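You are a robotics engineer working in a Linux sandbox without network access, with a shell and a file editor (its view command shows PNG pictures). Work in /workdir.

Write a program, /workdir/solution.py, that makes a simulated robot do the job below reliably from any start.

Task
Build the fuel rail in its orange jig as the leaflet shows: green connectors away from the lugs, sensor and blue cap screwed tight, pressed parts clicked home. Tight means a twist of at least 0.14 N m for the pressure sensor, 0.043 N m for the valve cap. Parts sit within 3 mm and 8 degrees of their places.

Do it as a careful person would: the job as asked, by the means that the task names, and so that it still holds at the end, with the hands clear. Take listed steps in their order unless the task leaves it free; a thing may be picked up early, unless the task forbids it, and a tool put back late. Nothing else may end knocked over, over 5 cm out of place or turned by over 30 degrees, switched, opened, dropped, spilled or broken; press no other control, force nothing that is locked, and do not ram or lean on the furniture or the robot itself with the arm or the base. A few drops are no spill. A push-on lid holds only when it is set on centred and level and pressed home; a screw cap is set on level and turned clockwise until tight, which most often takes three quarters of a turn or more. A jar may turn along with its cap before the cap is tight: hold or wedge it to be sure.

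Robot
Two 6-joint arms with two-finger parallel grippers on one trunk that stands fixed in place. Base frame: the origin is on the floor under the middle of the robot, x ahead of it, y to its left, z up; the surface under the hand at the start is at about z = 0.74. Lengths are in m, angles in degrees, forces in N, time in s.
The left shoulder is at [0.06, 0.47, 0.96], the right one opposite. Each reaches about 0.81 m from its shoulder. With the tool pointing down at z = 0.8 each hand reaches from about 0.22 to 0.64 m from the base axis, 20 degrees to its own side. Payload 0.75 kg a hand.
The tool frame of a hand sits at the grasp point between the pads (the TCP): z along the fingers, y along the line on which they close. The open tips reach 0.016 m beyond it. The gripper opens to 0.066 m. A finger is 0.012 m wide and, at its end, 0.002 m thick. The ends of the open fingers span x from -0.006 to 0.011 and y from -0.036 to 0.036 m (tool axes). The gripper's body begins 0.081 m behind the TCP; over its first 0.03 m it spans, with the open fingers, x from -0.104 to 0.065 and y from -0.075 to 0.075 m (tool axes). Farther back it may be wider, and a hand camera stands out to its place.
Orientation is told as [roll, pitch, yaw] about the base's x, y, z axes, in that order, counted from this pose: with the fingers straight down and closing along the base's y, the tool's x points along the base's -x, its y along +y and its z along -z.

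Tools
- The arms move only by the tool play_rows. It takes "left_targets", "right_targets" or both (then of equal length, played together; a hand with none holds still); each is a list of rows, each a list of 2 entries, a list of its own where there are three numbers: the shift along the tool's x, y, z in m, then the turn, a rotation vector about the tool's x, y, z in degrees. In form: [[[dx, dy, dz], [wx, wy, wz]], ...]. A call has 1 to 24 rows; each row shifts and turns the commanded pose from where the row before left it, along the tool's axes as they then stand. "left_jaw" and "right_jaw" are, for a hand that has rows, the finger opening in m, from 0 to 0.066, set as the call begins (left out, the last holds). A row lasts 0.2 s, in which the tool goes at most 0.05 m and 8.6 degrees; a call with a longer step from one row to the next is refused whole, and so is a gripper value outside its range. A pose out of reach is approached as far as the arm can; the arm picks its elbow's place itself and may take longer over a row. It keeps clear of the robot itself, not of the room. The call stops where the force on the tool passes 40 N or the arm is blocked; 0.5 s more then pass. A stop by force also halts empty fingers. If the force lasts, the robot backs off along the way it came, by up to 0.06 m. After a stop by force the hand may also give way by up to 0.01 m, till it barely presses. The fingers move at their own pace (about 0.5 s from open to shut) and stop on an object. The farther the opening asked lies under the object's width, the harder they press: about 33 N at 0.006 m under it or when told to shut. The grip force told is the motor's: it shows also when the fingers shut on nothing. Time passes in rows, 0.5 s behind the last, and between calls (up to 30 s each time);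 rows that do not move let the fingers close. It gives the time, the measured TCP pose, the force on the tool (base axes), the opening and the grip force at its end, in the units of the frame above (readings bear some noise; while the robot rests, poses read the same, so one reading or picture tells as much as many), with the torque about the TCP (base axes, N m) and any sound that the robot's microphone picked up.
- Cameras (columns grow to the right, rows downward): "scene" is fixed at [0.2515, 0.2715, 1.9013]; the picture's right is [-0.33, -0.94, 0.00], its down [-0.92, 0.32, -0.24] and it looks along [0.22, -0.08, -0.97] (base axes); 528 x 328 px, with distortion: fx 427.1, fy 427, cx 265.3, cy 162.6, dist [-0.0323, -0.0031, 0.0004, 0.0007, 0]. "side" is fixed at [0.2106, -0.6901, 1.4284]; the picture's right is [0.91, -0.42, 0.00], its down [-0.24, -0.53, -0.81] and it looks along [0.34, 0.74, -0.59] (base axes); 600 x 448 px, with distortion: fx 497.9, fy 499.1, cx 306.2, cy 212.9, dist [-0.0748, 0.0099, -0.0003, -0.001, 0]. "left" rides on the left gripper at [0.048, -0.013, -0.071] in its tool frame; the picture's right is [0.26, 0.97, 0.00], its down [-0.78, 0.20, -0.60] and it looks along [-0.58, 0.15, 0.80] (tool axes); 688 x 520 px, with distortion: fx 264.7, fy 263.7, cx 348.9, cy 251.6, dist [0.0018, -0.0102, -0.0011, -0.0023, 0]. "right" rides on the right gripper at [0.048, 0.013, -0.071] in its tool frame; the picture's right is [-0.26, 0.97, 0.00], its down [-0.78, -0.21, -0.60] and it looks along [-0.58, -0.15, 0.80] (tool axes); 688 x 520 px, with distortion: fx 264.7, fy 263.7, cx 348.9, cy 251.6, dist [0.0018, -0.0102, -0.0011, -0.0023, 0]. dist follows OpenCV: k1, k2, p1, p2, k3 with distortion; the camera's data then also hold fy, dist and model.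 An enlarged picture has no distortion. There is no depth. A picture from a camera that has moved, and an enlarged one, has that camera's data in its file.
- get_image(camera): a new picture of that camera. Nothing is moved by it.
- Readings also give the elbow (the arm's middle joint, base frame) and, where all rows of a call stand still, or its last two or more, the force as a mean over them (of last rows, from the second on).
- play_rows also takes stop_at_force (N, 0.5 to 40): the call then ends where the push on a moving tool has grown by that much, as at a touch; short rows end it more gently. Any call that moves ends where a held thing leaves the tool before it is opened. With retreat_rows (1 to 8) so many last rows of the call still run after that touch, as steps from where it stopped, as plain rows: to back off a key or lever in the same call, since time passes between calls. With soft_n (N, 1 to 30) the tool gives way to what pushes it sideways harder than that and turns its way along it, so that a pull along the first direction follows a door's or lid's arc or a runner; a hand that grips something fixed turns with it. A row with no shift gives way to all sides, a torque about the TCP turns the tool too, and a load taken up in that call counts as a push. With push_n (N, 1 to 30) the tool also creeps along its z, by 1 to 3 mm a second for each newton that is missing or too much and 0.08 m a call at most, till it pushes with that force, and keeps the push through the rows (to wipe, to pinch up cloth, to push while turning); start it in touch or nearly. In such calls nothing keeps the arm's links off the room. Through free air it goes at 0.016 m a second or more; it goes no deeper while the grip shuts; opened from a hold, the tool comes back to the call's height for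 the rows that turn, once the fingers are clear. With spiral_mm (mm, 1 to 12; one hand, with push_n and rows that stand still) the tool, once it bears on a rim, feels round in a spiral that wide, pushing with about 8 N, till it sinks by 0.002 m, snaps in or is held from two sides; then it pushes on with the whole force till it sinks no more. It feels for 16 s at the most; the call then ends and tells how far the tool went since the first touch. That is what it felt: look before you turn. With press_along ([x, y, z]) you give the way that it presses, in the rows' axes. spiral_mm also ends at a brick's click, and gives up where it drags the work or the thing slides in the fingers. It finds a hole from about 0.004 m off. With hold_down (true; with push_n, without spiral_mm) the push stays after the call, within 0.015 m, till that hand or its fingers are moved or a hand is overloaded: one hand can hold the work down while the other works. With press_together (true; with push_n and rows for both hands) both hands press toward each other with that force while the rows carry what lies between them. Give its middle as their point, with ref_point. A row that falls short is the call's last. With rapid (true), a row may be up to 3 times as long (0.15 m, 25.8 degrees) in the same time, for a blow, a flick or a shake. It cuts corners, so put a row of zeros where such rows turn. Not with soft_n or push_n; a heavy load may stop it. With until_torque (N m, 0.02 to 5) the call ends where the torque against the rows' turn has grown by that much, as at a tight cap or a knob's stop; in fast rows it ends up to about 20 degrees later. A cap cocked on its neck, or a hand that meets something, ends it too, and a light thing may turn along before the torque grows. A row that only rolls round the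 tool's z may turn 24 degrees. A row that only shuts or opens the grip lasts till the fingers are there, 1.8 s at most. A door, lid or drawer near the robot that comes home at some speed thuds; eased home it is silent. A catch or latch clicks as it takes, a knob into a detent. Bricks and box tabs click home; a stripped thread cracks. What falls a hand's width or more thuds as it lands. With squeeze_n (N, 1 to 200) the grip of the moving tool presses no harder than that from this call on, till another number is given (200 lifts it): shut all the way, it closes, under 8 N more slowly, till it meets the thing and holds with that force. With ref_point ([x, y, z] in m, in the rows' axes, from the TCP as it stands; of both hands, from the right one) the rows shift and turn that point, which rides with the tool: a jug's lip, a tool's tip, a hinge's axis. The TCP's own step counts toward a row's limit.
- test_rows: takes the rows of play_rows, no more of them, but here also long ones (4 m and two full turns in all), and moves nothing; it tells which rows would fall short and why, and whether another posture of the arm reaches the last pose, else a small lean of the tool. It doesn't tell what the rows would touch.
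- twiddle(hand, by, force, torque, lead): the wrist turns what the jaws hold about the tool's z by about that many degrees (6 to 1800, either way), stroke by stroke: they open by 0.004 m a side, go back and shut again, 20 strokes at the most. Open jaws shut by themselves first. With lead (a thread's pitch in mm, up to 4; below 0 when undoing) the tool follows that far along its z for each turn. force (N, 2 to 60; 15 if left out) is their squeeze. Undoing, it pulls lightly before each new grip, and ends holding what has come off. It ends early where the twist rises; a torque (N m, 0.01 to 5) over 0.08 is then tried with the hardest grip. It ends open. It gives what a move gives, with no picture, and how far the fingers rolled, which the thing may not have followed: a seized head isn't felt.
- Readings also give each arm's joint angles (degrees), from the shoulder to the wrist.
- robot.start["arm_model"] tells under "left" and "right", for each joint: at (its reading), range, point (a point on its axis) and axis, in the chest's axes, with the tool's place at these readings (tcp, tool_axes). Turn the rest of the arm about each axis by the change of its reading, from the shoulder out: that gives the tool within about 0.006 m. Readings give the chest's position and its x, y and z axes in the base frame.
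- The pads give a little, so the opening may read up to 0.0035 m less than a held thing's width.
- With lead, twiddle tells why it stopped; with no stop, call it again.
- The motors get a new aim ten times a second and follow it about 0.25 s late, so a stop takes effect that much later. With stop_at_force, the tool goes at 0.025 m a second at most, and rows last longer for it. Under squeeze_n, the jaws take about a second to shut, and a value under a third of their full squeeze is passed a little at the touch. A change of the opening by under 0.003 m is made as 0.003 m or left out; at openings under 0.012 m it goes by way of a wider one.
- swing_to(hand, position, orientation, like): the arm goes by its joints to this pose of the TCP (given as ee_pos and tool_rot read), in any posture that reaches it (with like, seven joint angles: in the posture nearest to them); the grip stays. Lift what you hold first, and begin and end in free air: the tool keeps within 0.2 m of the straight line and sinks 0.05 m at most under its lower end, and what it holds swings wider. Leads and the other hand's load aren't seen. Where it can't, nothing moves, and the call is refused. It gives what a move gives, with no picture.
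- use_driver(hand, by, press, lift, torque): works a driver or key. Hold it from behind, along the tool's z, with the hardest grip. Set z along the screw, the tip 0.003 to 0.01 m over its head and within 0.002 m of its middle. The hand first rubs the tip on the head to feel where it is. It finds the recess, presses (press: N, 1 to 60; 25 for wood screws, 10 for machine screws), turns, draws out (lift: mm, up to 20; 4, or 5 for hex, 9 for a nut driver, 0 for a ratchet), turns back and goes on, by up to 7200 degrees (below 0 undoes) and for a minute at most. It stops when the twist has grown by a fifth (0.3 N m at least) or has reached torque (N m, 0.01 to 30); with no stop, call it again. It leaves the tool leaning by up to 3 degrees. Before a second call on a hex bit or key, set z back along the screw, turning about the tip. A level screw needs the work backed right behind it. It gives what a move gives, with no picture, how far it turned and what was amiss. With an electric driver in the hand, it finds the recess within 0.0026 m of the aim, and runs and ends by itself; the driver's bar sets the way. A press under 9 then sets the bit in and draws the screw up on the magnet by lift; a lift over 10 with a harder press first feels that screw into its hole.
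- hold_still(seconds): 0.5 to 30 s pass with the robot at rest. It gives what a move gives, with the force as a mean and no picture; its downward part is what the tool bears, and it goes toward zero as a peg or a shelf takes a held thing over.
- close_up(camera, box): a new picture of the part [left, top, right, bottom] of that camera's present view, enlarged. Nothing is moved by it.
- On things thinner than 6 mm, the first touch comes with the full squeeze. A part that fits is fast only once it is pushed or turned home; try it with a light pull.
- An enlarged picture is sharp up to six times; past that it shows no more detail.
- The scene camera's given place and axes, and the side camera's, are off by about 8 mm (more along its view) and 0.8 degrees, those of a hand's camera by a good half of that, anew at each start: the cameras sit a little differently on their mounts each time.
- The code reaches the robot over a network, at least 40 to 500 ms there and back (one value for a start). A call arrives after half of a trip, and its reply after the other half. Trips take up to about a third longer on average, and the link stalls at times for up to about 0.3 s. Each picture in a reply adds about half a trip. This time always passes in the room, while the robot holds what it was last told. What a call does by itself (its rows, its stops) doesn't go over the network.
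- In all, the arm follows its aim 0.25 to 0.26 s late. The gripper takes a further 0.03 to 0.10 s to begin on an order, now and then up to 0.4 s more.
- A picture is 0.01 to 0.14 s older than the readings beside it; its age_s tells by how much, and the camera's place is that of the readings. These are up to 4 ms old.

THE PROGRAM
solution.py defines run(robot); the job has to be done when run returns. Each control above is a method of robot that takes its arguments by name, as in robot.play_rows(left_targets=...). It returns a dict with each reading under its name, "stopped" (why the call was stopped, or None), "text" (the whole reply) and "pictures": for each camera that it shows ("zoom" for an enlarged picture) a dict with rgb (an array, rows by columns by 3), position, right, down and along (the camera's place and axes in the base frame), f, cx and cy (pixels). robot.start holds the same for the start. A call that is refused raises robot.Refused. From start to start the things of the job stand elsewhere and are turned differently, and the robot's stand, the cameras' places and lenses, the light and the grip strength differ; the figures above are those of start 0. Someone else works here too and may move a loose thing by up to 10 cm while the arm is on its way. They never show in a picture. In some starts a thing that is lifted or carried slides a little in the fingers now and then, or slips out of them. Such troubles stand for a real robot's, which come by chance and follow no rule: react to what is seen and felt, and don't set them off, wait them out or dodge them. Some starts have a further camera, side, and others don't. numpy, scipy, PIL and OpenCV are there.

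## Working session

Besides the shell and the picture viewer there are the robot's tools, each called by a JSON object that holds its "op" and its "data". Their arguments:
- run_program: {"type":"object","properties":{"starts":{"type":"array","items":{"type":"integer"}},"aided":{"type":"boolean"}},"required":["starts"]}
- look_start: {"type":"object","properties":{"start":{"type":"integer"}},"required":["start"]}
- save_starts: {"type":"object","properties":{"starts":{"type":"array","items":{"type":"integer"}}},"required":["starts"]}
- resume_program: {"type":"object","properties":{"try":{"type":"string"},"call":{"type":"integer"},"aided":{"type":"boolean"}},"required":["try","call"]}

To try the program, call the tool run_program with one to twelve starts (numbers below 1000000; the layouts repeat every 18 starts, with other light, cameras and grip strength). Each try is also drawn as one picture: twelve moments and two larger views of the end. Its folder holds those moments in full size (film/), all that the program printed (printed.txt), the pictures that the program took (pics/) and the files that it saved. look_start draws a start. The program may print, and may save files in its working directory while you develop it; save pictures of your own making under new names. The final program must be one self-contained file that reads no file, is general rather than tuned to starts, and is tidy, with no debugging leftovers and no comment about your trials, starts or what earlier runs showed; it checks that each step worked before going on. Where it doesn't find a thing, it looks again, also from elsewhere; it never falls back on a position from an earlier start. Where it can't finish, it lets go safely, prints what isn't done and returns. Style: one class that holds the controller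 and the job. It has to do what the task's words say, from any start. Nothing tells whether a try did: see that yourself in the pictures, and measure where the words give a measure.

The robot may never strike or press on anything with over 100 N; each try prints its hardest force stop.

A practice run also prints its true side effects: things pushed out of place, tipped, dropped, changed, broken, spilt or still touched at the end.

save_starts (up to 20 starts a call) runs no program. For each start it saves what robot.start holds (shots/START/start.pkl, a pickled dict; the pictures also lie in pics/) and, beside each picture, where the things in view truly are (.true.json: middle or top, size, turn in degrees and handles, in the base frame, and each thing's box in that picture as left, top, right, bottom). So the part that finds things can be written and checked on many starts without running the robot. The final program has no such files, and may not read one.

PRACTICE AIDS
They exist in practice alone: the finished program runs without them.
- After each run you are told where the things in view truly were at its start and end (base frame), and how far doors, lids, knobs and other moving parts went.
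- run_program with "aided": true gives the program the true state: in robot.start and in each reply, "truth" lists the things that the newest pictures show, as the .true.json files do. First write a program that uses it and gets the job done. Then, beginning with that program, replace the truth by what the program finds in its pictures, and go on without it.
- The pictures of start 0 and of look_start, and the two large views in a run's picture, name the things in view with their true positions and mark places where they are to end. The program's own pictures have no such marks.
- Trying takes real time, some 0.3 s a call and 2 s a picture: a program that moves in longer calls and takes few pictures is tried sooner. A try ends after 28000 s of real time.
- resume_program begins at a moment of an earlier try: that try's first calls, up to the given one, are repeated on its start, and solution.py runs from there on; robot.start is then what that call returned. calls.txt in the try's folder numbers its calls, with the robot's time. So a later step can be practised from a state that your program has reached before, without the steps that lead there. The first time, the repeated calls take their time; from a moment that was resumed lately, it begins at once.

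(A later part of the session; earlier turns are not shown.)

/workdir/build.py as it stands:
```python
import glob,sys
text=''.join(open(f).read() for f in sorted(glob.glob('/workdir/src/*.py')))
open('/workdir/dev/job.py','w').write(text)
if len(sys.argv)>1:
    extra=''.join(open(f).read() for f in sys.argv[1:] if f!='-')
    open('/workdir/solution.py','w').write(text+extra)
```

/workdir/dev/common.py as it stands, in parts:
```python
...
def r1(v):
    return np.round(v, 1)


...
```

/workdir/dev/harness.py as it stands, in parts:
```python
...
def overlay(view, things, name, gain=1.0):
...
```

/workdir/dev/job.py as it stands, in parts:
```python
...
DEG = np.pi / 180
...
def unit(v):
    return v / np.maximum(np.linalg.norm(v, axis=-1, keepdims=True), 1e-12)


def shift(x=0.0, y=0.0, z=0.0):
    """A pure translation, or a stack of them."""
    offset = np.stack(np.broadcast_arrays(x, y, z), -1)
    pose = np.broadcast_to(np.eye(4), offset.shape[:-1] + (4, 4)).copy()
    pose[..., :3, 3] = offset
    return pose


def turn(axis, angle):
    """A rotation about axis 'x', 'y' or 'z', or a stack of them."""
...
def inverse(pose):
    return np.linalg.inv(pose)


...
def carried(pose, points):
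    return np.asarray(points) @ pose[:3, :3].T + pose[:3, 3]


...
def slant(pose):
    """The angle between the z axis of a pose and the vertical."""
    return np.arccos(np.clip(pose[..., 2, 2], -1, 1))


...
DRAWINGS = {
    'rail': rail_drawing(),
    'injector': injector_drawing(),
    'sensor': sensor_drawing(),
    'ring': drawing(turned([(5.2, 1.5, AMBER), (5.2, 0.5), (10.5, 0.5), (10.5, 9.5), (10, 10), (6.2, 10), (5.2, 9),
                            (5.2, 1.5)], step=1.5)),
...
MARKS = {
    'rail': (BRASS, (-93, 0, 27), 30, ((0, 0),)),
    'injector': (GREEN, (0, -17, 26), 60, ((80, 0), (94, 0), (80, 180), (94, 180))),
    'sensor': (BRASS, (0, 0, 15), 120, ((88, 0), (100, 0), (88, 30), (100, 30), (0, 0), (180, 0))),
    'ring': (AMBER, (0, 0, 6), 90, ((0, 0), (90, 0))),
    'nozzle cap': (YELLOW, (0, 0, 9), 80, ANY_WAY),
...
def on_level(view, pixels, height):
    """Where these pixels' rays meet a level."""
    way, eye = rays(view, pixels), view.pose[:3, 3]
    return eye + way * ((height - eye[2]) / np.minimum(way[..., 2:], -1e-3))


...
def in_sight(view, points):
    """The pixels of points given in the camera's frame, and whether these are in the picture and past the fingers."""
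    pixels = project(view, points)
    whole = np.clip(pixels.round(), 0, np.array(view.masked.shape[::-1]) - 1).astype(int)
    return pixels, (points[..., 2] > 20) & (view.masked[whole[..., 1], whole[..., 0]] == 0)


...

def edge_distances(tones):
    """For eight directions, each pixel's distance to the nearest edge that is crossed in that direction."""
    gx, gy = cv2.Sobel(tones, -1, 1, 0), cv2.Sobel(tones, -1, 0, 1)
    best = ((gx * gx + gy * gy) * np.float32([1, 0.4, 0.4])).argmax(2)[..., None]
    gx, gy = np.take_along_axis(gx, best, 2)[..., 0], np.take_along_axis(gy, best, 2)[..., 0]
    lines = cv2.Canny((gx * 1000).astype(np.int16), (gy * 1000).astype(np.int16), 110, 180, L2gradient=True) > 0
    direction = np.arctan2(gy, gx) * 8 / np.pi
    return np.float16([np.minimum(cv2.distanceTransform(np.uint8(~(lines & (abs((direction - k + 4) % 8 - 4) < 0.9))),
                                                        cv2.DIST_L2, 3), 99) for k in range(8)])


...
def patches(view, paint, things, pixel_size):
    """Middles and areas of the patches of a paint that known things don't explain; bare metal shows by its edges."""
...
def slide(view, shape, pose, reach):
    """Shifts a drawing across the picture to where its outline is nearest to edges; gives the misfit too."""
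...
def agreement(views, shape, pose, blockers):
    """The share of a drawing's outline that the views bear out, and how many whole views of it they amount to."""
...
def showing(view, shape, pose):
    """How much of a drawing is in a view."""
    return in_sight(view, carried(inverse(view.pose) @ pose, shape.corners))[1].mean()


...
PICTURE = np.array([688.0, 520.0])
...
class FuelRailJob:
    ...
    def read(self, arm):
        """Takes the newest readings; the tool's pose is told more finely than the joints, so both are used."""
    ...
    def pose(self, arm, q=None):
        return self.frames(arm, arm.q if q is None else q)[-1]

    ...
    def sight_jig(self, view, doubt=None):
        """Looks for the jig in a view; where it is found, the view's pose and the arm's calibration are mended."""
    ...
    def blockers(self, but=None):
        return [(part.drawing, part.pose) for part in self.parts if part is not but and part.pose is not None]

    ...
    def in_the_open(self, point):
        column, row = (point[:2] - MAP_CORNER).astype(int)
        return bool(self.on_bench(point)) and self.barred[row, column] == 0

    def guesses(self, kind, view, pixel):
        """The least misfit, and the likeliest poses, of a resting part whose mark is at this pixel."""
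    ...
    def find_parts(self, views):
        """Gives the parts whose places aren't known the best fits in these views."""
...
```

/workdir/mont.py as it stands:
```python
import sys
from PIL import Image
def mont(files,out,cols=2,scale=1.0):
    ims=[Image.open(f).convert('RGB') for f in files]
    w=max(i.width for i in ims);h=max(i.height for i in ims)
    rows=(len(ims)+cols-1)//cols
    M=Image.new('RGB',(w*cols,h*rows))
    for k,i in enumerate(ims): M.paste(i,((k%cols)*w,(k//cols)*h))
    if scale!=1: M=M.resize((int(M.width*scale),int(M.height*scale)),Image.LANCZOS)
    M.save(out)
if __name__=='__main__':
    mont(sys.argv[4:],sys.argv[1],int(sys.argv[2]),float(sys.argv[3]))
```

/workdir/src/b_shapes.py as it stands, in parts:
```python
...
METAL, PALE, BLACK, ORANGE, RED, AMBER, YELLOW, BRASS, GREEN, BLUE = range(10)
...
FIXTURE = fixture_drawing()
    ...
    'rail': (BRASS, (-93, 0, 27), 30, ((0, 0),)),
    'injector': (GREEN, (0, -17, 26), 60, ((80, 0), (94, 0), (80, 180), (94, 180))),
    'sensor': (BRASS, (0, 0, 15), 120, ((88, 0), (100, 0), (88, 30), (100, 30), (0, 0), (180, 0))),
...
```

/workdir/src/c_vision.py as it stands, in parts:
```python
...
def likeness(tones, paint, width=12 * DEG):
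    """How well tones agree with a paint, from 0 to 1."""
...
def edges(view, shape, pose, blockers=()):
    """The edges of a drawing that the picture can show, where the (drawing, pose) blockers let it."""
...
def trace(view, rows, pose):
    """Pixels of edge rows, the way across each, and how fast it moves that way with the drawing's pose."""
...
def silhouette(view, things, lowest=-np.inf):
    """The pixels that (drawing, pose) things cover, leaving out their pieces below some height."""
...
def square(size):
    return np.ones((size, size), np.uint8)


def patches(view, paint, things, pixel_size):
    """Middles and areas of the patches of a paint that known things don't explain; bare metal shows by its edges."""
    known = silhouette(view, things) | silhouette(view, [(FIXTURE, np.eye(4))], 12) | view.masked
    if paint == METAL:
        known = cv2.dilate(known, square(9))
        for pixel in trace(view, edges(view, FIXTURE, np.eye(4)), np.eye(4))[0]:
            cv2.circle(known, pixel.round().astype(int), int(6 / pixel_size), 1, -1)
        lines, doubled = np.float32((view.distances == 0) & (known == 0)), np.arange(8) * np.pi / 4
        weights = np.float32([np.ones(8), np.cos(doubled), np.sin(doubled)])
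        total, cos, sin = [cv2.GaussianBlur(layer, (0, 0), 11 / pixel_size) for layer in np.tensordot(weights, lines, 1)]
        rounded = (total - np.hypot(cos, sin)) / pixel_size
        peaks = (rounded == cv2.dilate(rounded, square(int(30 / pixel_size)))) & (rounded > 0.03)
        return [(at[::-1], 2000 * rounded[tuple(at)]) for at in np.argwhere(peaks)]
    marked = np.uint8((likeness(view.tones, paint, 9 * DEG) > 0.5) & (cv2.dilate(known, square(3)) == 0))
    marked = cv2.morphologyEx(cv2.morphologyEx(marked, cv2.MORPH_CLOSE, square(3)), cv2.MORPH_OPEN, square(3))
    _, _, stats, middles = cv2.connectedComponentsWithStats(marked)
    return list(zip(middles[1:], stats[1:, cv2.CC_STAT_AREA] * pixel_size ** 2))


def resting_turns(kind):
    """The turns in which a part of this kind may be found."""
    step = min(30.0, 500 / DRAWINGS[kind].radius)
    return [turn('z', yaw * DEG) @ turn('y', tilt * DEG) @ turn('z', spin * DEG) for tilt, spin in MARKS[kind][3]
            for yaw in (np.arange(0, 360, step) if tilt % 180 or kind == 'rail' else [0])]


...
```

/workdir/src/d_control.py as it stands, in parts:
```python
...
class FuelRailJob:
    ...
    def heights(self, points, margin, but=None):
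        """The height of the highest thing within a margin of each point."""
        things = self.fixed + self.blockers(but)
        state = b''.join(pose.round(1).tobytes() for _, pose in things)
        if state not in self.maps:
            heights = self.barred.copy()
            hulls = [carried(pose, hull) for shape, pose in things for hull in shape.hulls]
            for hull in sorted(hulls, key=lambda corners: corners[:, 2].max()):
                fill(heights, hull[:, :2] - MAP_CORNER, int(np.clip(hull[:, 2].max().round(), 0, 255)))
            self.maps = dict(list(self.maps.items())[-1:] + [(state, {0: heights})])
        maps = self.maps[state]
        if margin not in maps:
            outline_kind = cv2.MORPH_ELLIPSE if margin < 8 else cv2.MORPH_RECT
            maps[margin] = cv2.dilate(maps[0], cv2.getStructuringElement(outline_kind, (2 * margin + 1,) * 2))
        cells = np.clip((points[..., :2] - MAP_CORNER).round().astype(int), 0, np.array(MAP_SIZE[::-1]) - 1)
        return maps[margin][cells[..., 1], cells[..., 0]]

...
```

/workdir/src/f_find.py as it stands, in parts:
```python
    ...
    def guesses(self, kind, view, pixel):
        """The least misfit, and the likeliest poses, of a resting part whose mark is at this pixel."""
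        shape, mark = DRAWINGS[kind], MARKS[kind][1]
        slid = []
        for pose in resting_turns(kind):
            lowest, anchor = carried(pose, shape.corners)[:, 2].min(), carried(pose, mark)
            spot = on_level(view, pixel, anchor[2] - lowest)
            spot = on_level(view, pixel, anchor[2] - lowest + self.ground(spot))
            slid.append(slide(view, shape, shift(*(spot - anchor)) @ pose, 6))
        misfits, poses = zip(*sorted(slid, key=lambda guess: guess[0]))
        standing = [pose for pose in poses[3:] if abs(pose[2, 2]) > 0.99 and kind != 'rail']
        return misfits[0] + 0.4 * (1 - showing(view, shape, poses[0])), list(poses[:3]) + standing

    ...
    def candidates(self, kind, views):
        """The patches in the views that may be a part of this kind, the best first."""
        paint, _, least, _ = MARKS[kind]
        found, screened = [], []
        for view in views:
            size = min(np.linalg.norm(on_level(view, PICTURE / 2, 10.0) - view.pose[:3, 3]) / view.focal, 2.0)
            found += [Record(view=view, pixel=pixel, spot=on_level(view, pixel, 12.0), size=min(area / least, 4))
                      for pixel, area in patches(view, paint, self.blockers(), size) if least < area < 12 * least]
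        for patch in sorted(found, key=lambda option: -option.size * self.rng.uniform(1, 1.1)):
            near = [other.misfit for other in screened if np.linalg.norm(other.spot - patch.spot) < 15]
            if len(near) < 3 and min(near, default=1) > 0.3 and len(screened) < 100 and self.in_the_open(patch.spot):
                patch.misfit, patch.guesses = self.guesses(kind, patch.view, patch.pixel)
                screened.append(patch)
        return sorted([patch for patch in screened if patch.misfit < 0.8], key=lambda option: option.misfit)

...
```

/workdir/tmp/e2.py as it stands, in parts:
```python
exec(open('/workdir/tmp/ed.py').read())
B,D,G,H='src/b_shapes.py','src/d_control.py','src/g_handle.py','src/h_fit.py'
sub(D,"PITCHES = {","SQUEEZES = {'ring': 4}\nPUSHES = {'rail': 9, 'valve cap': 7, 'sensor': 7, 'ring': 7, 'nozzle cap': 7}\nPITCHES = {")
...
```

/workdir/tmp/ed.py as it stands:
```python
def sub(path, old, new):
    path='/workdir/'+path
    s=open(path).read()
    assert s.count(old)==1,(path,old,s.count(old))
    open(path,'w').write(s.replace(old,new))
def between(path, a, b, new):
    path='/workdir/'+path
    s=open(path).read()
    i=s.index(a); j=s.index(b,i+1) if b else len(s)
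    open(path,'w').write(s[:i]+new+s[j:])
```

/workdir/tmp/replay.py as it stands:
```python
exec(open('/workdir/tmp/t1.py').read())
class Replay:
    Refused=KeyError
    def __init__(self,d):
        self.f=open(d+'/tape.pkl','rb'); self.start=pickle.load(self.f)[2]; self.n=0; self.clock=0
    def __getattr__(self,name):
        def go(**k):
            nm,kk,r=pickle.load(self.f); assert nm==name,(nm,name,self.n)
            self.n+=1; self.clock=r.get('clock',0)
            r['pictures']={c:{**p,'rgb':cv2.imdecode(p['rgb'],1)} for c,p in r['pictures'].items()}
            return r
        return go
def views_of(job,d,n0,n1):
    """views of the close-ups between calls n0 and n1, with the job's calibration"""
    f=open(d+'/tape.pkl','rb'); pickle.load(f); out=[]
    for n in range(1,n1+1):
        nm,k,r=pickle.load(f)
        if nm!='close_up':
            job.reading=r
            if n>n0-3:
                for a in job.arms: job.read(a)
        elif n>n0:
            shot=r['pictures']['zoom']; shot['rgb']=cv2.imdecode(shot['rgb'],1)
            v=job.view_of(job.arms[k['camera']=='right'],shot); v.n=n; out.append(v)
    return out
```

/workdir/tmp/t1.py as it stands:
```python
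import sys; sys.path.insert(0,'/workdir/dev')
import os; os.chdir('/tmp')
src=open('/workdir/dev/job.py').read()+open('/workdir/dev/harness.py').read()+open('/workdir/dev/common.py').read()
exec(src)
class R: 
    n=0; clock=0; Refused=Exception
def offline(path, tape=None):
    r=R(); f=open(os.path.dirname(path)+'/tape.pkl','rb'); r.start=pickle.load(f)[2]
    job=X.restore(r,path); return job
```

View /workdir/tmp/m.png

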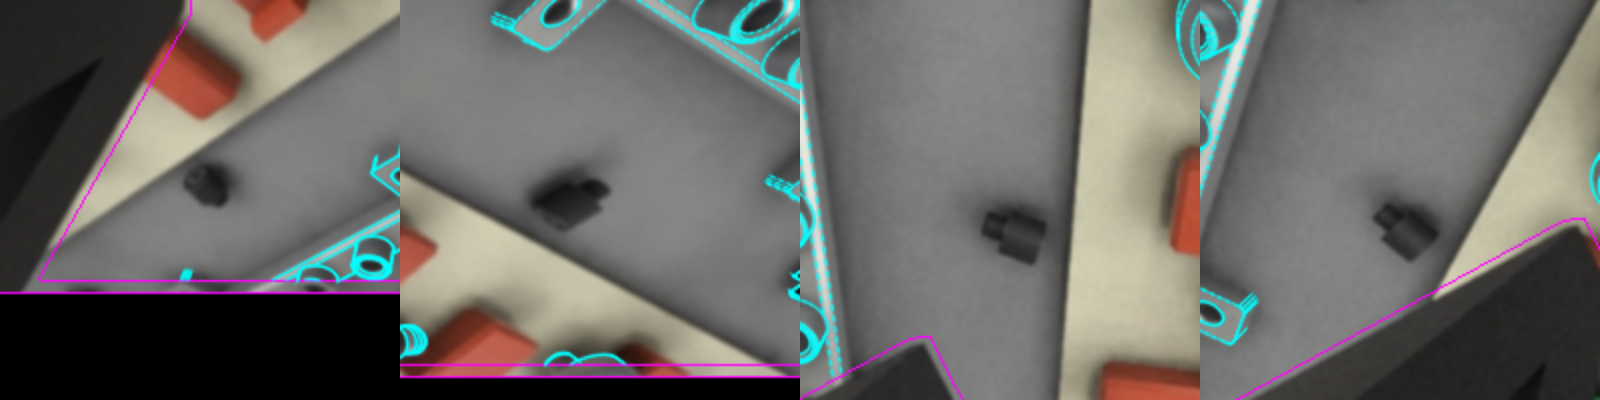

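```bash
cd /workdir; cat > tmp/bench.py <<'E'
__name__='x'
exec(open('/workdir/tmp/replay.py').read())
import glob,re
def survey_state(S,k=-1):
    d=glob.glob('/workdir/runs/03[678]_start%d'%S)[0]
    L=open(d+'/log.txt').read().split('\n')
    first=[int(l.split()[0][1:]) for l in L if 'STEP' in l]
    n=[int(l.split()[0][1:]) for l in L if 'checkpoint survey' in l]
    n0=[int(l.split()[0][1:]) for l in L if 'survey None' in l]
    n=[k for k in n if not first or k<=first[0]]
    return d,n0[:len(n)],n
def load(S,k=0):
    d,n0,n=survey_state(S)
    job=offline(d+'/state%04d.pkl'%n[k]); ref=offline(d+'/state%04d.pkl'%n[-1])
    views=views_of(job,d,n0[k],n[k])
    for p in job.parts: p.pose=None
    for a in job.arms: a.sightings=a.sightings[:8]
    for v in views: job.sight_jig(v)
    return job,ref,views
if sys.argv[1:] and sys.argv[1].isdigit():
  for S in map(int,sys.argv[1:]):
    job,ref,views=load(S)
    t=time.process_time(); merits={}
    rec=job.recognise
    def recognise(kind,*a):
        f=rec(kind,*a); merits.setdefault(kind,[]).append(round(float(f.merit),2)); return f
    job.recognise=recognise
    job.find_parts(views)
    odd=[(p.kind,r1(p.pose[:3,3])) for p in job.parts if p.pose is not None and not any(q.kind==p.kind and q.pose is not None and np.linalg.norm((p.pose-q.pose)[:3,3])<4 for q in ref.parts)]
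    print(S,'%.0fs'%(time.process_time()-t),'missing',[p.kind for p in job.parts if p.pose is None],'odd',odd,{k:v for k,v in merits.items() if min(v)<0.6},flush=True)
E
(python3 tmp/bench.py 10 3 > tmp/b1.txt &  python3 tmp/bench.py 11 0 > tmp/b2.txt; wait); cat tmp/b1.txt tmp/b2.txt; grep -h surveyed runs/036_start*/log.txt | grep -n "cpu=[2-4].*missing"
```

```text
10 34s missing ['rail', 'injector', 'bush'] odd [] {'injector': [0.59, 0.57, 0.57, 0.31, 0.22], 'bush': [0.18, 0.78, 0.23, 0.2, 0.19, 0.21, 0.16, 0.17, 0.33, 0.19, 0.17, 0.11, 0.1, 0.14, 0.16, 0.31]}
3 37s missing ['ring'] odd [] {'ring': [0.78, 0.8, 0.77, 0.28, 0.28]}
11 33s missing ['injector'] odd [] {'injector': [0.64, 0.62, 0.51]}
0 28s missing [] odd [] {}
1:#107 t=203 cpu=29 surveyed; missing [] rss 472 104
4:#110 t=202 cpu=35 surveyed; missing [] rss 474 104
6:#107 t=188 cpu=43 surveyed; missing [] rss 466 104
9:#108 t=184 cpu=38 surveyed; missing ['ring'] rss 468 104
10:#158 t=278 cpu=45 surveyed; missing [] rss 473 113
13:#111 t=187 cpu=36 surveyed; missing [] rss 475 105
14:#107 t=169 cpu=30 surveyed; missing [] rss 478 104
```

```bash
cd /workdir; cat > tmp/d5.py <<'E'
import sys; sys.argv=['x']
exec(open('/workdir/tmp/bench.py').read())
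ims=[]
for S,kind,near in ((10,'rail',None),(10,'injector',(-365,-153)),(3,'ring',None),(11,'injector',None)):
    job,ref,views=load(S)
    job.find_parts(views) if near is None and kind!='rail' else [setattr(v,'distances',edge_distances(v.tones)) for v in views]
    for p in ref.parts:
        if p.kind==kind and not any(q.kind==kind and q.pose is not None and np.linalg.norm((p.pose-q.pose)[:3,3])<4 for q in job.parts) and (near is None or np.linalg.norm(p.pose[:2,3]-near)<5):
            print(S,kind,r1(p.pose[:3,3]),'open',job.in_the_open(p.pose[:3,3]))
            row=[]
            for v in views:
                px,ok=in_sight(v,carried(inverse(v.pose)@p.pose,np.array([MARKS[kind][1]],float)))
                if ok[0]:
                    size = min(np.linalg.norm(on_level(v, PICTURE / 2, 10.0) - v.pose[:3, 3]) / v.focal, 2.0)
                    ps=[(q,a) for q,a in patches(v,MARKS[kind][0],job.blockers(),size) if np.linalg.norm(q-px[0])<25]
                    print('  ',v.n,r1(px[0]),[(r1(q),round(a),round(job.guesses(kind,v,q)[0],2)) for q,a in ps])
                    im=overlay(v,[(p.drawing,p.pose)],None)
                    x,y=px[0].astype(int); im=cv2.copyMakeBorder(im,75,75,75,75,0)[y:y+150,x:x+150]; row.append(cv2.resize(im,None,fx=2,fy=2))
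            ims.append(np.hstack((row+[np.zeros((300,300,3),np.uint8)]*5)[:5]))
cv2.imwrite('/workdir/tmp/m.png',np.vstack(ims))
E
python3 tmp/d5.py
```

```text
10 rail [-26.7 161.1   0.1] open True
   94 [379.8 174. ] [(array([381.5, 172.4]), 485, np.float64(0.5))]
   97 [305.7 224.2] [(array([307.8, 223.6]), 489, np.float64(0.34))]
   110 [394.3 255.1] [(array([396.4, 256.2]), 460, np.float64(0.35))]
10 injector [-365.4 -153.     8.2] open True
   65 [412.  146.9] [(array([404.2, 137.9]), 783, np.float64(0.57))]
   68 [181.9 252.4] [(array([176.8, 246. ]), 581, np.float64(0.57))]
   77 [525.  181.4] [(array([520.3, 187.3]), 756, np.float64(0.49))]
   106 [169.2 417.9] [(array([176.5, 421. ]), 421, np.float64(0.63))]
3 ring [-403.1 -116.3   -0. ] open True
   60 [316.   67.5] [(array([316.8,  67.7]), 1267, np.float64(0.12))]
   63 [326.6  32.3] [(array([326.9,  32.7]), 1216, np.float64(0.15))]
11 injector [-209.9 -155.3    8.2] open True
   61 [614.6 108.4] [(array([611.7, 110.5]), 830, np.float64(0.24))]
   62 [ 59.3 113.6] [(array([ 56.5, 116.3]), 732, np.float64(0.26))]
   64 [383.2  14.4] [(array([385.5,  26.5]), 890, np.float64(0.28))]
   73 [179.3 120.6] [(array([174.8, 119.5]), 955, np.float64(0.33))]
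   80 [235.8  86.6] [(array([240.1,  78.8]), 846, np.float64(0.37))]
```

View /workdir/tmp/m.png

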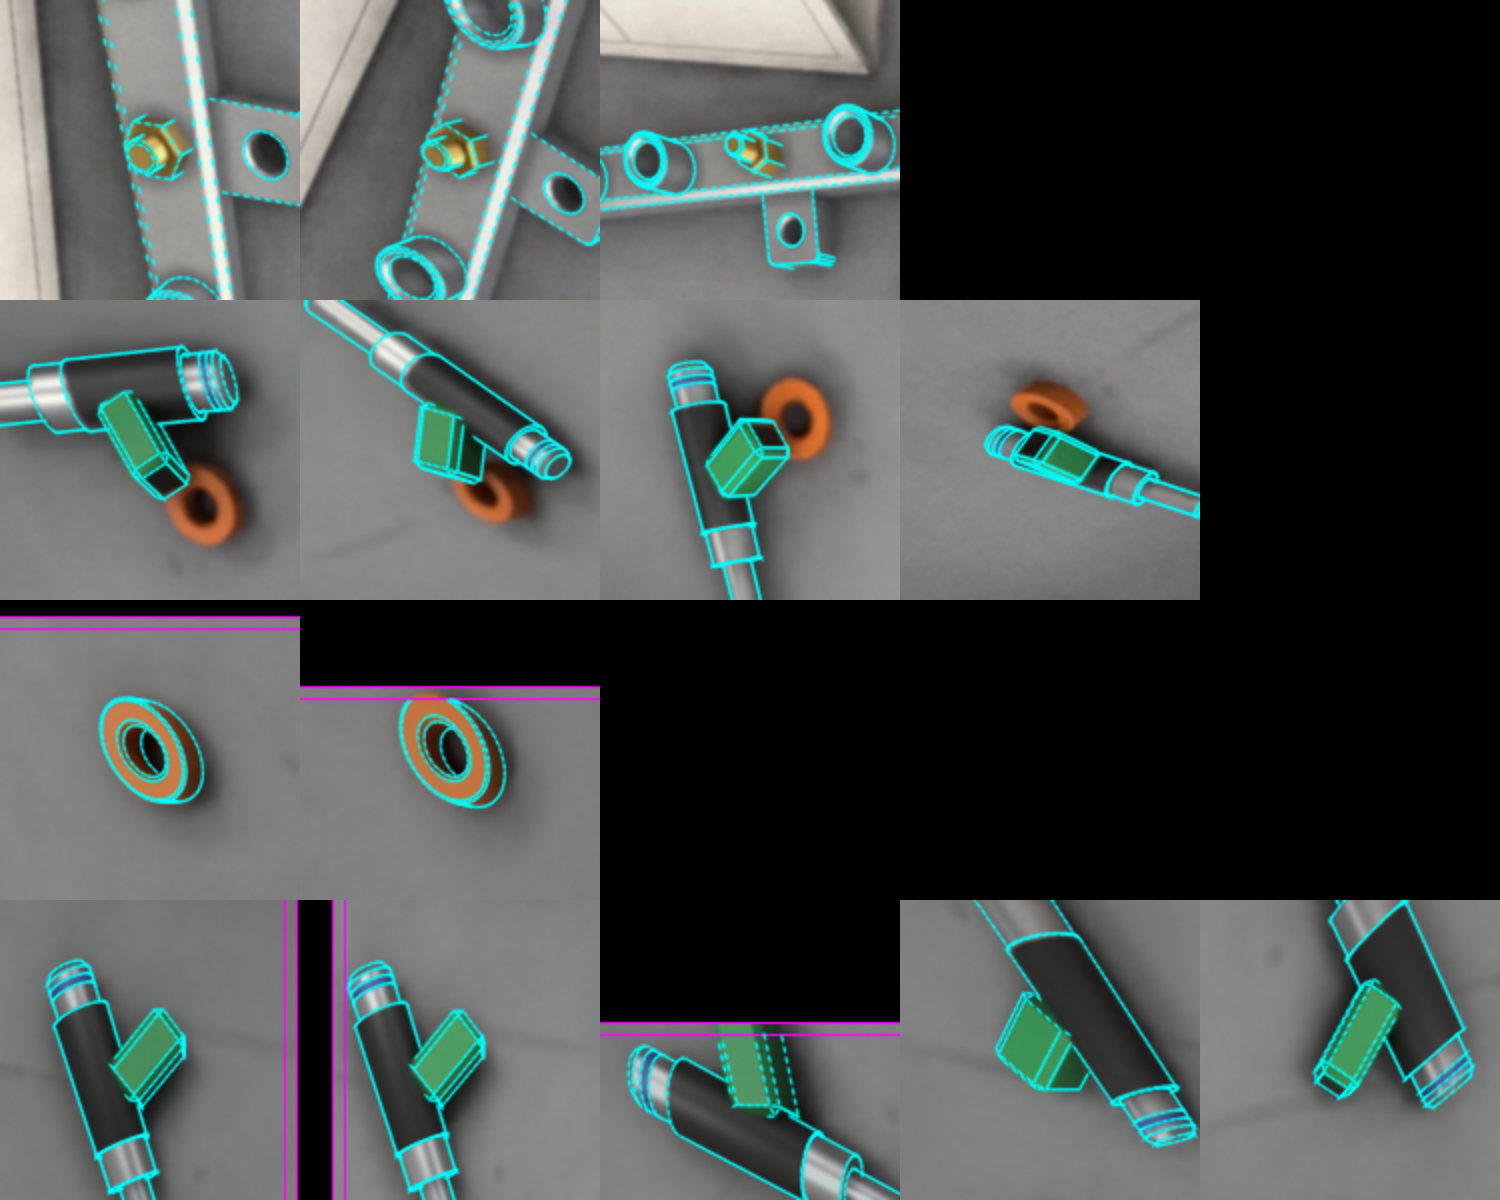

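```bash
cd /workdir; cat > tmp/e1.py <<'E'
exec(open('/workdir/tmp/ed.py').read())
between('src/c_vision.py','def patches(','def resting_turns','''def pixel_sizes(view, pixels):
    """How wide these pixels are where they show the table."""
    sight = carried(inverse(view.pose), on_level(view, pixels, 10.0))
    return np.minimum(sight[..., 2] / view.focal * np.sqrt(unit(sight)[..., 2]), 2.0)


def patches(view, paint, things):
    """Middles and areas of the patches of a paint that known things don't explain; bare metal shows by its edges."""
    known = silhouette(view, things) | silhouette(view, [(FIXTURE, np.eye(4))], 12) | view.masked
    size = np.median(pixel_sizes(view, np.argwhere(np.ones((9, 9))) * PICTURE / 8))
    if paint == METAL:
        known = cv2.dilate(known, square(9))
        for pixel in trace(view, edges(view, FIXTURE, np.eye(4)), np.eye(4))[0]:
            cv2.circle(known, pixel.round().astype(int), int(6 / size), 1, -1)
        lines, doubled = np.float32((view.distances == 0) & (known == 0)), np.arange(8) * np.pi / 4
        weights = np.float32([np.ones(8), np.cos(doubled), np.sin(doubled)])
        total, cos, sin = [cv2.GaussianBlur(layer, (0, 0), 11 / size) for layer in np.tensordot(weights, lines, 1)]
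        rounded = (total - np.hypot(cos, sin)) / size
        peaks = (rounded == cv2.dilate(rounded, square(int(30 / size)))) & (rounded > 0.03)
        return [(at[::-1], 2000 * rounded[tuple(at)]) for at in np.argwhere(peaks)]
    marked = np.uint8((likeness(view.tones, paint, 9 * DEG) > 0.5) & (cv2.dilate(known, square(3)) == 0))
    marked = cv2.morphologyEx(marked, cv2.MORPH_CLOSE, square(3))
    marked = cv2.morphologyEx(marked, cv2.MORPH_OPEN, disc(int(4.5 / size) if paint == BLACK else 1))
    _, _, stats, middles = cv2.connectedComponentsWithStats(marked)
    return list(zip(middles[1:], stats[1:, cv2.CC_STAT_AREA] * pixel_sizes(view, middles[1:]) ** 2))


''')
sub('src/c_vision.py','''    return np.ones((size, size), np.uint8)
''','''    return np.ones((size, size), np.uint8)


def disc(radius):
    return cv2.getStructuringElement(cv2.MORPH_ELLIPSE, (2 * radius + 1,) * 2)
''')
sub('src/f_find.py','''            size = min(np.linalg.norm(on_level(view, PICTURE / 2, 10.0) - view.pose[:3, 3]) / view.focal, 2.0)
            found += [Record(view=view, pixel=pixel, spot=on_level(view, pixel, 12.0), size=min(area / least, 4))
                      for pixel, area in patches(view, paint, self.blockers(), size) if least < area < 12 * least]
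''','''            found += [Record(view=view, pixel=pixel, spot=on_level(view, pixel, 12.0), size=min(area / least, 3))
                      for pixel, area in patches(view, paint, self.blockers()) if least < area < 14 * least]
''')
sub('src/d_control.py','''            outline_kind = cv2.MORPH_ELLIPSE if margin < 8 else cv2.MORPH_RECT
            maps[margin] = cv2.dilate(maps[0], cv2.getStructuringElement(outline_kind, (2 * margin + 1,) * 2))
''','''            maps[margin] = cv2.dilate(maps[0], disc(margin) if margin < 8 else square(2 * margin + 1))
''')
sub('src/b_shapes.py',"((80, 0), (94, 0), (80, 180), (94, 180))","((80, 0), (94, 0), (80, 180), (94, 180), (88, -40), (88, -140))")
E
python3 tmp/e1.py; python3 build.py >/dev/null; python3 - <<'E'
exec(open('/workdir/tmp/t1.py').read())
for sp in (-40,-140,40): print(sp, carried(turn('y',88*DEG)@turn('z',sp*DEG),(0,-17,26)))
E
(python3 tmp/bench.py 10 3 1 2 4 5 6 7 8 > tmp/b1.txt &  python3 tmp/bench.py 11 0 9 12 13 14 15 16 17 > tmp/b2.txt; wait); cat tmp/b1.txt tmp/b2.txt
```

```text
-40 [ 25.6  -13.02  11.83]
-140 [25.6  13.02 11.83]
40 [ 26.37 -13.02 -10.01]
10 31s missing [] odd [('bush', array([-24. ,  91. ,   8.8]))] {'injector': [0.58, 0.52, 0.52, 0.58, 0.57, 0.45], 'bush': [0.79, 0.22, 0.75]}
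3 34s missing [] odd [] {}
1 28s missing [] odd [] {'injector': [0.57, 0.66, 0.64, 0.63]}
2 29s missing [] odd [] {'injector': [0.57, 0.61, 0.61, 0.56]}
4 39s missing ['damper'] odd [] {'injector': [0.62, 0.57, 0.66, 0.54, 0.5, 0.53], 'damper': [0.44, 0.4, 0.36, 0.21, 0.26, 0.29, 0.37, 0.26, 0.34, 0.35, 0.33, 0.36, 0.37, 0.4, 0.19, 0.38]}
5 42s missing ['injector'] odd [] {'injector': [0.64, 0.61, 0.54, 0.45, 0.42, 0.57]}
6 46s missing [] odd [] {'injector': [0.67, 0.64, 0.62, 0.56]}
7 51s missing [] odd [] {}
8 52s missing [] odd [] {'injector': [0.57, 0.63, 0.67, 0.61], 'bush': [0.77, 0.23, 0.78], 'damper': [0.33, 0.26, 0.23, 0.32, 0.51, 0.3, 0.29, 0.26, 0.25, 0.21, 0.4, 0.29, 0.15, 0.24, 0.32, 0.3]}
11 29s missing [] odd [] {'injector': [0.64, 0.68, 0.59, 0.64], 'damper': [0.38, 0.73]}
0 28s missing [] odd [] {'damper': [0.4, 0.27, 0.4, 0.69]}
9 26s missing [] odd [] {'injector': [0.71, 0.73, 0.57, 0.64]}
12 32s missing [] odd [] {'injector': [0.66, 0.58, 0.62, 0.47, 0.61]}
13 28s missing ['ring'] odd [] {'injector': [0.69, 0.56, 0.66, 0.71], 'ring': [0.78, 0.8, 0.81, 0.2, 0.17, 0.23]}
14 43s missing [] odd [] {'injector': [0.62, 0.6, 0.59, 0.52, 0.58], 'damper': [0.34, 0.63]}
15 46s missing [] odd [] {'injector': [0.67, 0.65, 0.63, 0.57], 'damper': [0.47, 0.59]}
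16 53s missing [] odd [('damper', array([372.6, 198.8,  17.1]))] {'injector': [0.68, 0.65, 0.61, 0.55], 'damper': [0.38, 0.23, 0.21, 0.19, 0.25, 0.44, 0.31, 0.34, 0.18, 0.49, 0.29, 0.24, 0.28, 0.2, 0.17, 0.25]}
17 53s missing [] odd [('bush', array([171.5,  27.2,  17.2]))] {'injector': [0.71, 0.59, 0.64, 0.37, 0.5, 0.29, 0.59], 'bush': [0.55, 0.76, 0.71]}
```

```bash
cd /workdir; cat > tmp/d5.py <<'E'
import sys; sys.argv=['x']
exec(open('/workdir/tmp/bench.py').read())
ims=[]
for S,kind in ((4,'damper'),(8,'damper'),(16,'damper'),(13,'ring'),(17,'bush')):
    job,ref,views=load(S)
    for v in views: v.distances=edge_distances(v.tones)
    for p,q in zip(job.parts,ref.parts):
        if list(MARKS).index(p.kind)<list(MARKS).index(kind): p.pose=q.pose
    ps_=[p for p in ref.parts if p.kind==kind]
    if kind=='ring':
        job.find_parts(views); ps_=[p for p in ps_ if not any(q.kind==kind and q.pose is not None and np.linalg.norm((p.pose-q.pose)[:3,3])<4 for q in job.parts)]
    if kind=='bush': ps_=[Record(drawing=DRAWINGS['bush'],pose=shift(171,27,17))]
    for p in ps_:
            print(S,kind,r1(p.pose[:3,3]),round(slant(p.pose)/DEG),'merit at ref %.2f %.1f'%agreement([v for v in views if showing(v,p.drawing,p.pose)>0.2],p.drawing,p.pose,job.fixed+job.blockers()))
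            row=[]
            for v in views:
                px,ok=in_sight(v,carried(inverse(v.pose)@p.pose,np.array([MARKS[kind][1]],float)))
                if ok[0]:
                    ps=[(q,a) for q,a in patches(v,MARKS[kind][0],job.blockers()) if np.linalg.norm(q-px[0])<30]
                    print('  ',v.n,r1(px[0]),[(r1(q),round(a),round(job.guesses(kind,v,q)[0],2)) for q,a in ps])
                    im=overlay(v,[(p.drawing,p.pose)] if len(row)%2 and kind!='bush' else [],None)
                    x,y=px[0].astype(int); im=cv2.copyMakeBorder(im,60,60,60,60,0)[y:y+120,x:x+120]; row.append(cv2.resize(im,None,fx=2,fy=2))
            ims.append(np.hstack((row+[np.zeros((240,240,3),np.uint8)]*6)[:6]))
cv2.imwrite('/workdir/tmp/m.png',np.vstack(ims))
E
python3 tmp/d5.py
```

```text
4 damper [273.  204.8   0. ] 0 merit at ref 0.68 4.0
   91 [286.4  63.5] [(array([277,  85]), 899, np.float64(0.52))]
   94 [146.9 481.1] [(array([155, 474]), 640, np.float64(0.62))]
   110 [615.5 215.2] [(array([620, 195]), 608, np.float64(0.65)), (array([614, 233]), 621, np.float64(0.46))]
   111 [ 60.  219.9] [(array([ 56, 242]), 811, np.float64(0.64))]
8 damper [218.  -95.9  -0.7] 0 merit at ref 0.72 5.8
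   70 [508.7 396.4] [(array([489, 397]), 1166, np.float64(0.46))]
   73 [302.3 295.4] [(array([291, 305]), 1076, np.float64(0.25))]
   95 [307.4 149.4] [(array([318, 170]), 674, np.float64(0.67))]
   104 [254.7 473.9] [(array([242, 475]), 713, np.float64(0.6))]
   106 [420.7  31.1] []
   110 [146.3 334.7] [(array([145, 327]), 715, np.float64(0.3))]
16 damper [375.8 175.7   0.1] 0 merit at ref 0.64 3.0
   88 [409.9 264. ] [(array([429, 274]), 889, np.float64(0.51))]
   94 [449.8 298.2] [(array([433, 286]), 712, np.float64(0.55))]
   103 [323.7 433.6] [(array([349, 433]), 791, np.float64(0.67))]
13 ring [-342.9    7.7   -0.1] 0 merit at ref 0.56 5.0
   64 [642.9 353.8] [(array([642.1, 365.7]), 16, np.float64(0.61))]
   65 [ 87.1 355.7] [(array([ 86.8, 367.5]), 19, np.float64(0.63))]
   67 [662.9 400. ] [(array([657.5, 410.7]), 9, np.float64(0.62))]
   68 [106.3 400.5] [(array([101.5, 411.3]), 9, np.float64(0.59))]
   80 [267.  313.9] [(array([257.1, 316.4]), 81, np.float64(0.5))]
17 bush [171.  27.  17.] 0 merit at ref 0.18 8.7
   75 [656.4 479.3] [(array([645.8, 457.9]), 508, np.float64(0.38))]
   78 [646.5 147.7] [(array([642. , 127.3]), 360, np.float64(0.32))]
   85 [282.8 268.1] [(array([262.2, 276.9]), 405, np.float64(0.39))]
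   88 [151.8 496.4] [(array([137.8, 485.1]), 418, np.float64(0.54))]
   90 [668.5  98.4] [(array([649.3,  91.5]), 502, np.float64(0.32))]
   91 [113.3 104.4] [(array([94.5, 97.7]), 505, np.float64(0.36))]
   96 [662.3  41.9] [(array([665.2,  25.6]), 235, np.float64(0.39))]
   97 [106.2  48.6] [(array([110.9,  29. ]), 327, np.float64(0.26))]
   100 [134.6 411.1] [(array([134.4, 391.6]), 437, np.float64(0.42))]
```

View /workdir/tmp/m.png

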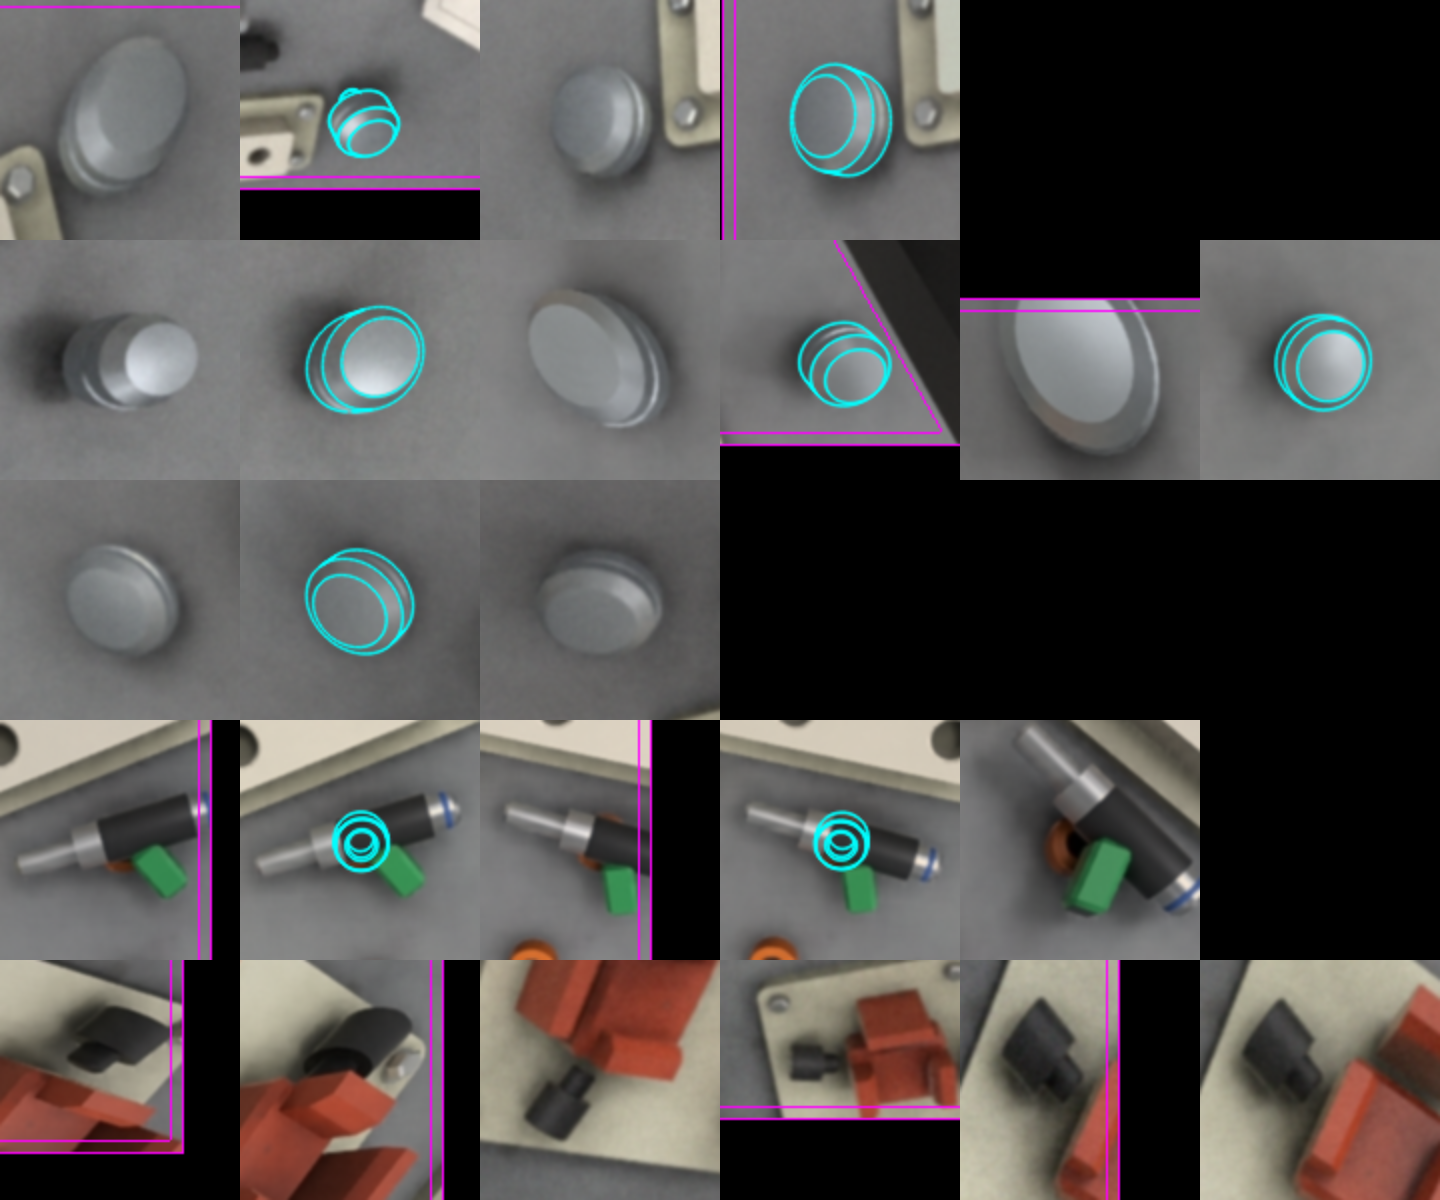

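```bash
cd /workdir; cat > tmp/e1.py <<'E'
exec(open('/workdir/tmp/ed.py').read())
sub('src/f_find.py',"slid.append(slide(view, shape, shift(*(spot - anchor)) @ pose, 6))","slid.append(slide(view, shape, shift(*(spot - anchor)) @ pose, 15 if kind == 'damper' else 7))")
sub('src/f_find.py',"standing = [pose for pose in poses[3:] if","standing = [pose for pose in poses[4:] if")
sub('src/f_find.py',"list(poses[:3]) + standing","list(poses[:4]) + standing")
E
python3 tmp/e1.py; python3 build.py >/dev/null; (python3 tmp/bench.py 10 3 1 2 4 5 6 7 8 > tmp/b1.txt &  python3 tmp/bench.py 11 0 9 12 13 14 15 16 17 > tmp/b2.txt; wait); cat tmp/b1.txt tmp/b2.txt
```

```text
10 37s missing [] odd [('bush', array([-24. ,  91. ,   8.8]))] {'injector': [0.58, 0.52, 0.52, 0.58, 0.57, 0.49], 'bush': [0.79, 0.22, 0.75]}
3 39s missing [] odd [] {}
1 32s missing [] odd [] {'injector': [0.57, 0.66, 0.64, 0.63]}
2 39s missing [] odd [] {'injector': [0.57, 0.61, 0.61, 0.56]}
4 37s missing [] odd [] {'injector': [0.62, 0.57, 0.66, 0.54, 0.5, 0.53]}
5 34s missing [] odd [] {'injector': [0.64, 0.61, 0.56, 0.52, 0.44]}
6 36s missing [] odd [] {'injector': [0.67, 0.64, 0.62, 0.56]}
7 40s missing [] odd [] {}
8 38s missing [] odd [] {'injector': [0.57, 0.63, 0.67, 0.61], 'bush': [0.77, 0.24, 0.78]}
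11 33s missing [] odd [] {}
0 30s missing [] odd [] {}
9 31s missing [] odd [] {'injector': [0.71, 0.73, 0.57, 0.64]}
12 38s missing [] odd [] {'injector': [0.66, 0.58, 0.62, 0.47, 0.61]}
13 32s missing ['ring'] odd [] {'injector': [0.69, 0.56, 0.66, 0.71], 'ring': [0.78, 0.8, 0.81, 0.2, 0.17, 0.23]}
14 36s missing [] odd [] {'injector': [0.62, 0.6, 0.6, 0.57]}
15 39s missing [] odd [] {'injector': [0.67, 0.65, 0.63, 0.57]}
16 39s missing [] odd [] {'injector': [0.68, 0.65, 0.61, 0.55]}
17 44s missing [] odd [('bush', array([171.5,  27.2,  17.2]))] {'injector': [0.71, 0.59, 0.64, 0.37, 0.5, 0.29, 0.59], 'bush': [0.55, 0.76, 0.71]}
```

```bash
cd /workdir; python3 mont.py tmp/m.png 3 0.75 runs/036_start2/f0682_80.jpg runs/036_start2/f0708_85.jpg runs/036_start2/f0710_87.jpg runs/036_start2/f0740_90.jpg runs/036_start2/f0699_83.jpg runs/036_start2/f0794_100.jpg; sed -n '/STEP ring/,$p' runs/036_start5/log.txt | cut -c1-200
```

```text
#652 t=1269 cpu=100 STEP ring [-139.5    0. ]
#652 t=1269 cpu=102 take ring [ -93.5 -159.1   -0.2] tilt 0
#655 t=1280 cpu=102   follow ring f0655_84.jpg merit 0.83 [-0.1  0.6  0.1] [ 0.1 -0.  -0. ]
#658 t=1286 cpu=102   close_on left w 21.0 end 0 lean 0 open 18.7 [-1.4 -0.7] q [ 44.  31. 108.  -0.  40.  11.]
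#661 t=1291 cpu=103   follow ring f0661_85.jpg merit 0.59 [-0.1 -0.3 -1.8] [-1.  -1.4  0.2]
#661 t=1291 cpu=103   follow injector f0661_86.jpg merit 0.77 [-0.4  0.3  0. ] [ 0.2 -0.1 -0.5]
#674 t=1307 cpu=103   push left at [-0.7  0.1 24.8] 3:21.2 3:17.2 3:12.7 3:10.4 3:7.7 3:4.7 3:2.1 3:-0.3 3:-1.1 5:-3.0 no click [-0.7 -0.2 -3. ] open 20.2 q [28. 35. 76. -2. 68. 41.]
#677 t=1309 cpu=103   follow injector f0677_87.jpg merit 0.68 [-0.4  0.2  0.1] [ 0.1 -0.1 -0.5]
#677 t=1309 cpu=103   follow ring f0677_88.jpg merit 0.76 [-0.2 -0.6  0. ] [-0.2 -0.1  0.1]
#677 t=1309 cpu=103   inspect (array([-0.2, -0.6,  0. ]), array([0.2, 0. ]))
#677 t=1309 cpu=103 checkpoint ring DONE
#677 t=1309 cpu=103 STEP ring [-46.5   0. ]
#677 t=1309 cpu=105 take ring [-421.4 -127.6    0.2] tilt 0
#679 t=1315 cpu=105   follow ring f0679_89.jpg merit 0.82 [-0.9  0.6  0.1] [ 0.   0.1 -0. ]
#682 t=1320 cpu=105   close_on left w 21.0 end 0 lean 0 open 18.2 [-1.3 -1.2] q [ -9.  23. 126.  -0.  31.  18.]
#685 t=1327 cpu=105   follow ring f0685_90.jpg merit 0.57 [-0.9  1.9 -0.7] [ 1.2 -0.9  0.3]
#685 t=1327 cpu=106   follow injector f0685_91.jpg merit 0.73 [-0.4  0.2  0. ] [0.2 0.  0.3]
#702 t=1348 cpu=106   push left at [ 0.2  0.4 26.6] 3:20.9 3:19.9 5:19.1 7:17.0 7:8.6 7:3.7 7:2.4 7:-2.0 no click [-0.9 -0.1 -2. ] open 19.8 q [36. 48. 54. -1. 80. 49.]
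#705 t=1351 cpu=106   follow injector f0705_92.jpg merit 0.67 [-0.3  0.1  0. ] [ 0.1 -0.   0.4]
#705 t=1351 cpu=106   follow ring f0705_93.jpg merit 0.75 [-0.2 -0.3  0.1] [-0.3 -0.   2.1]
#705 t=1351 cpu=106   inspect (array([-0.2, -0.3,  0.1]), array([ 0.3, -0. ]))
#705 t=1351 cpu=106 checkpoint ring DONE
#705 t=1351 cpu=106 STEP ring [46.5  0. ]
#705 t=1351 cpu=107 take ring [-382.4 -221.4   -0.1] tilt 0
#707 t=1357 cpu=107   follow ring f0707_94.jpg merit 0.78 [-0.6  1.   0.1] [0.1 0.1 0. ]
#710 t=1362 cpu=108   close_on left w 21.0 end 0 lean -10 open 19.2 [-0.3 -0.6] q [ -2.  17. 139.  -2.  34.  -4.]
#713 t=1369 cpu=108   follow ring f0713_95.jpg merit 0.62 [-0.2 -0.3 -1.1] [ 0.7  0.6 -0.2]
#713 t=1369 cpu=108   follow injector f0713_96.jpg merit 0.70 [-0.  -0.4 -0. ] [0.2 0.1 0.1]
#723 t=1381 cpu=108   push left at [ 0.2 -0.3 28.1] 3:20.2 3:19.1 3:19.1 5:16.5 5:10.4 5:3.8 5:-2.6 no click [-2.3 -0.3 -2.8] open 20.3 q [ 41.  54.  42.   5.  76. 143.]
#726 t=1384 cpu=108   follow injector f0726_97.jpg merit 0.65 [-0.  -0.4  0. ] [0.  0.  0.4]
#726 t=1384 cpu=108   follow ring f0726_98.jpg merit 0.79 [-0.5 -0.3  0.3] [ 0.1 -0.2 -5.6]
#726 t=1384 cpu=108   inspect (array([-0.5, -0.2,  0.3]), array([0.2, 0. ]))
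#726 t=1384 cpu=108 checkpoint ring DONE
#726 t=1384 cpu=108 STEP ring [139.5   0. ]
#726 t=1384 cpu=109 checkpoint ring FAILED
```

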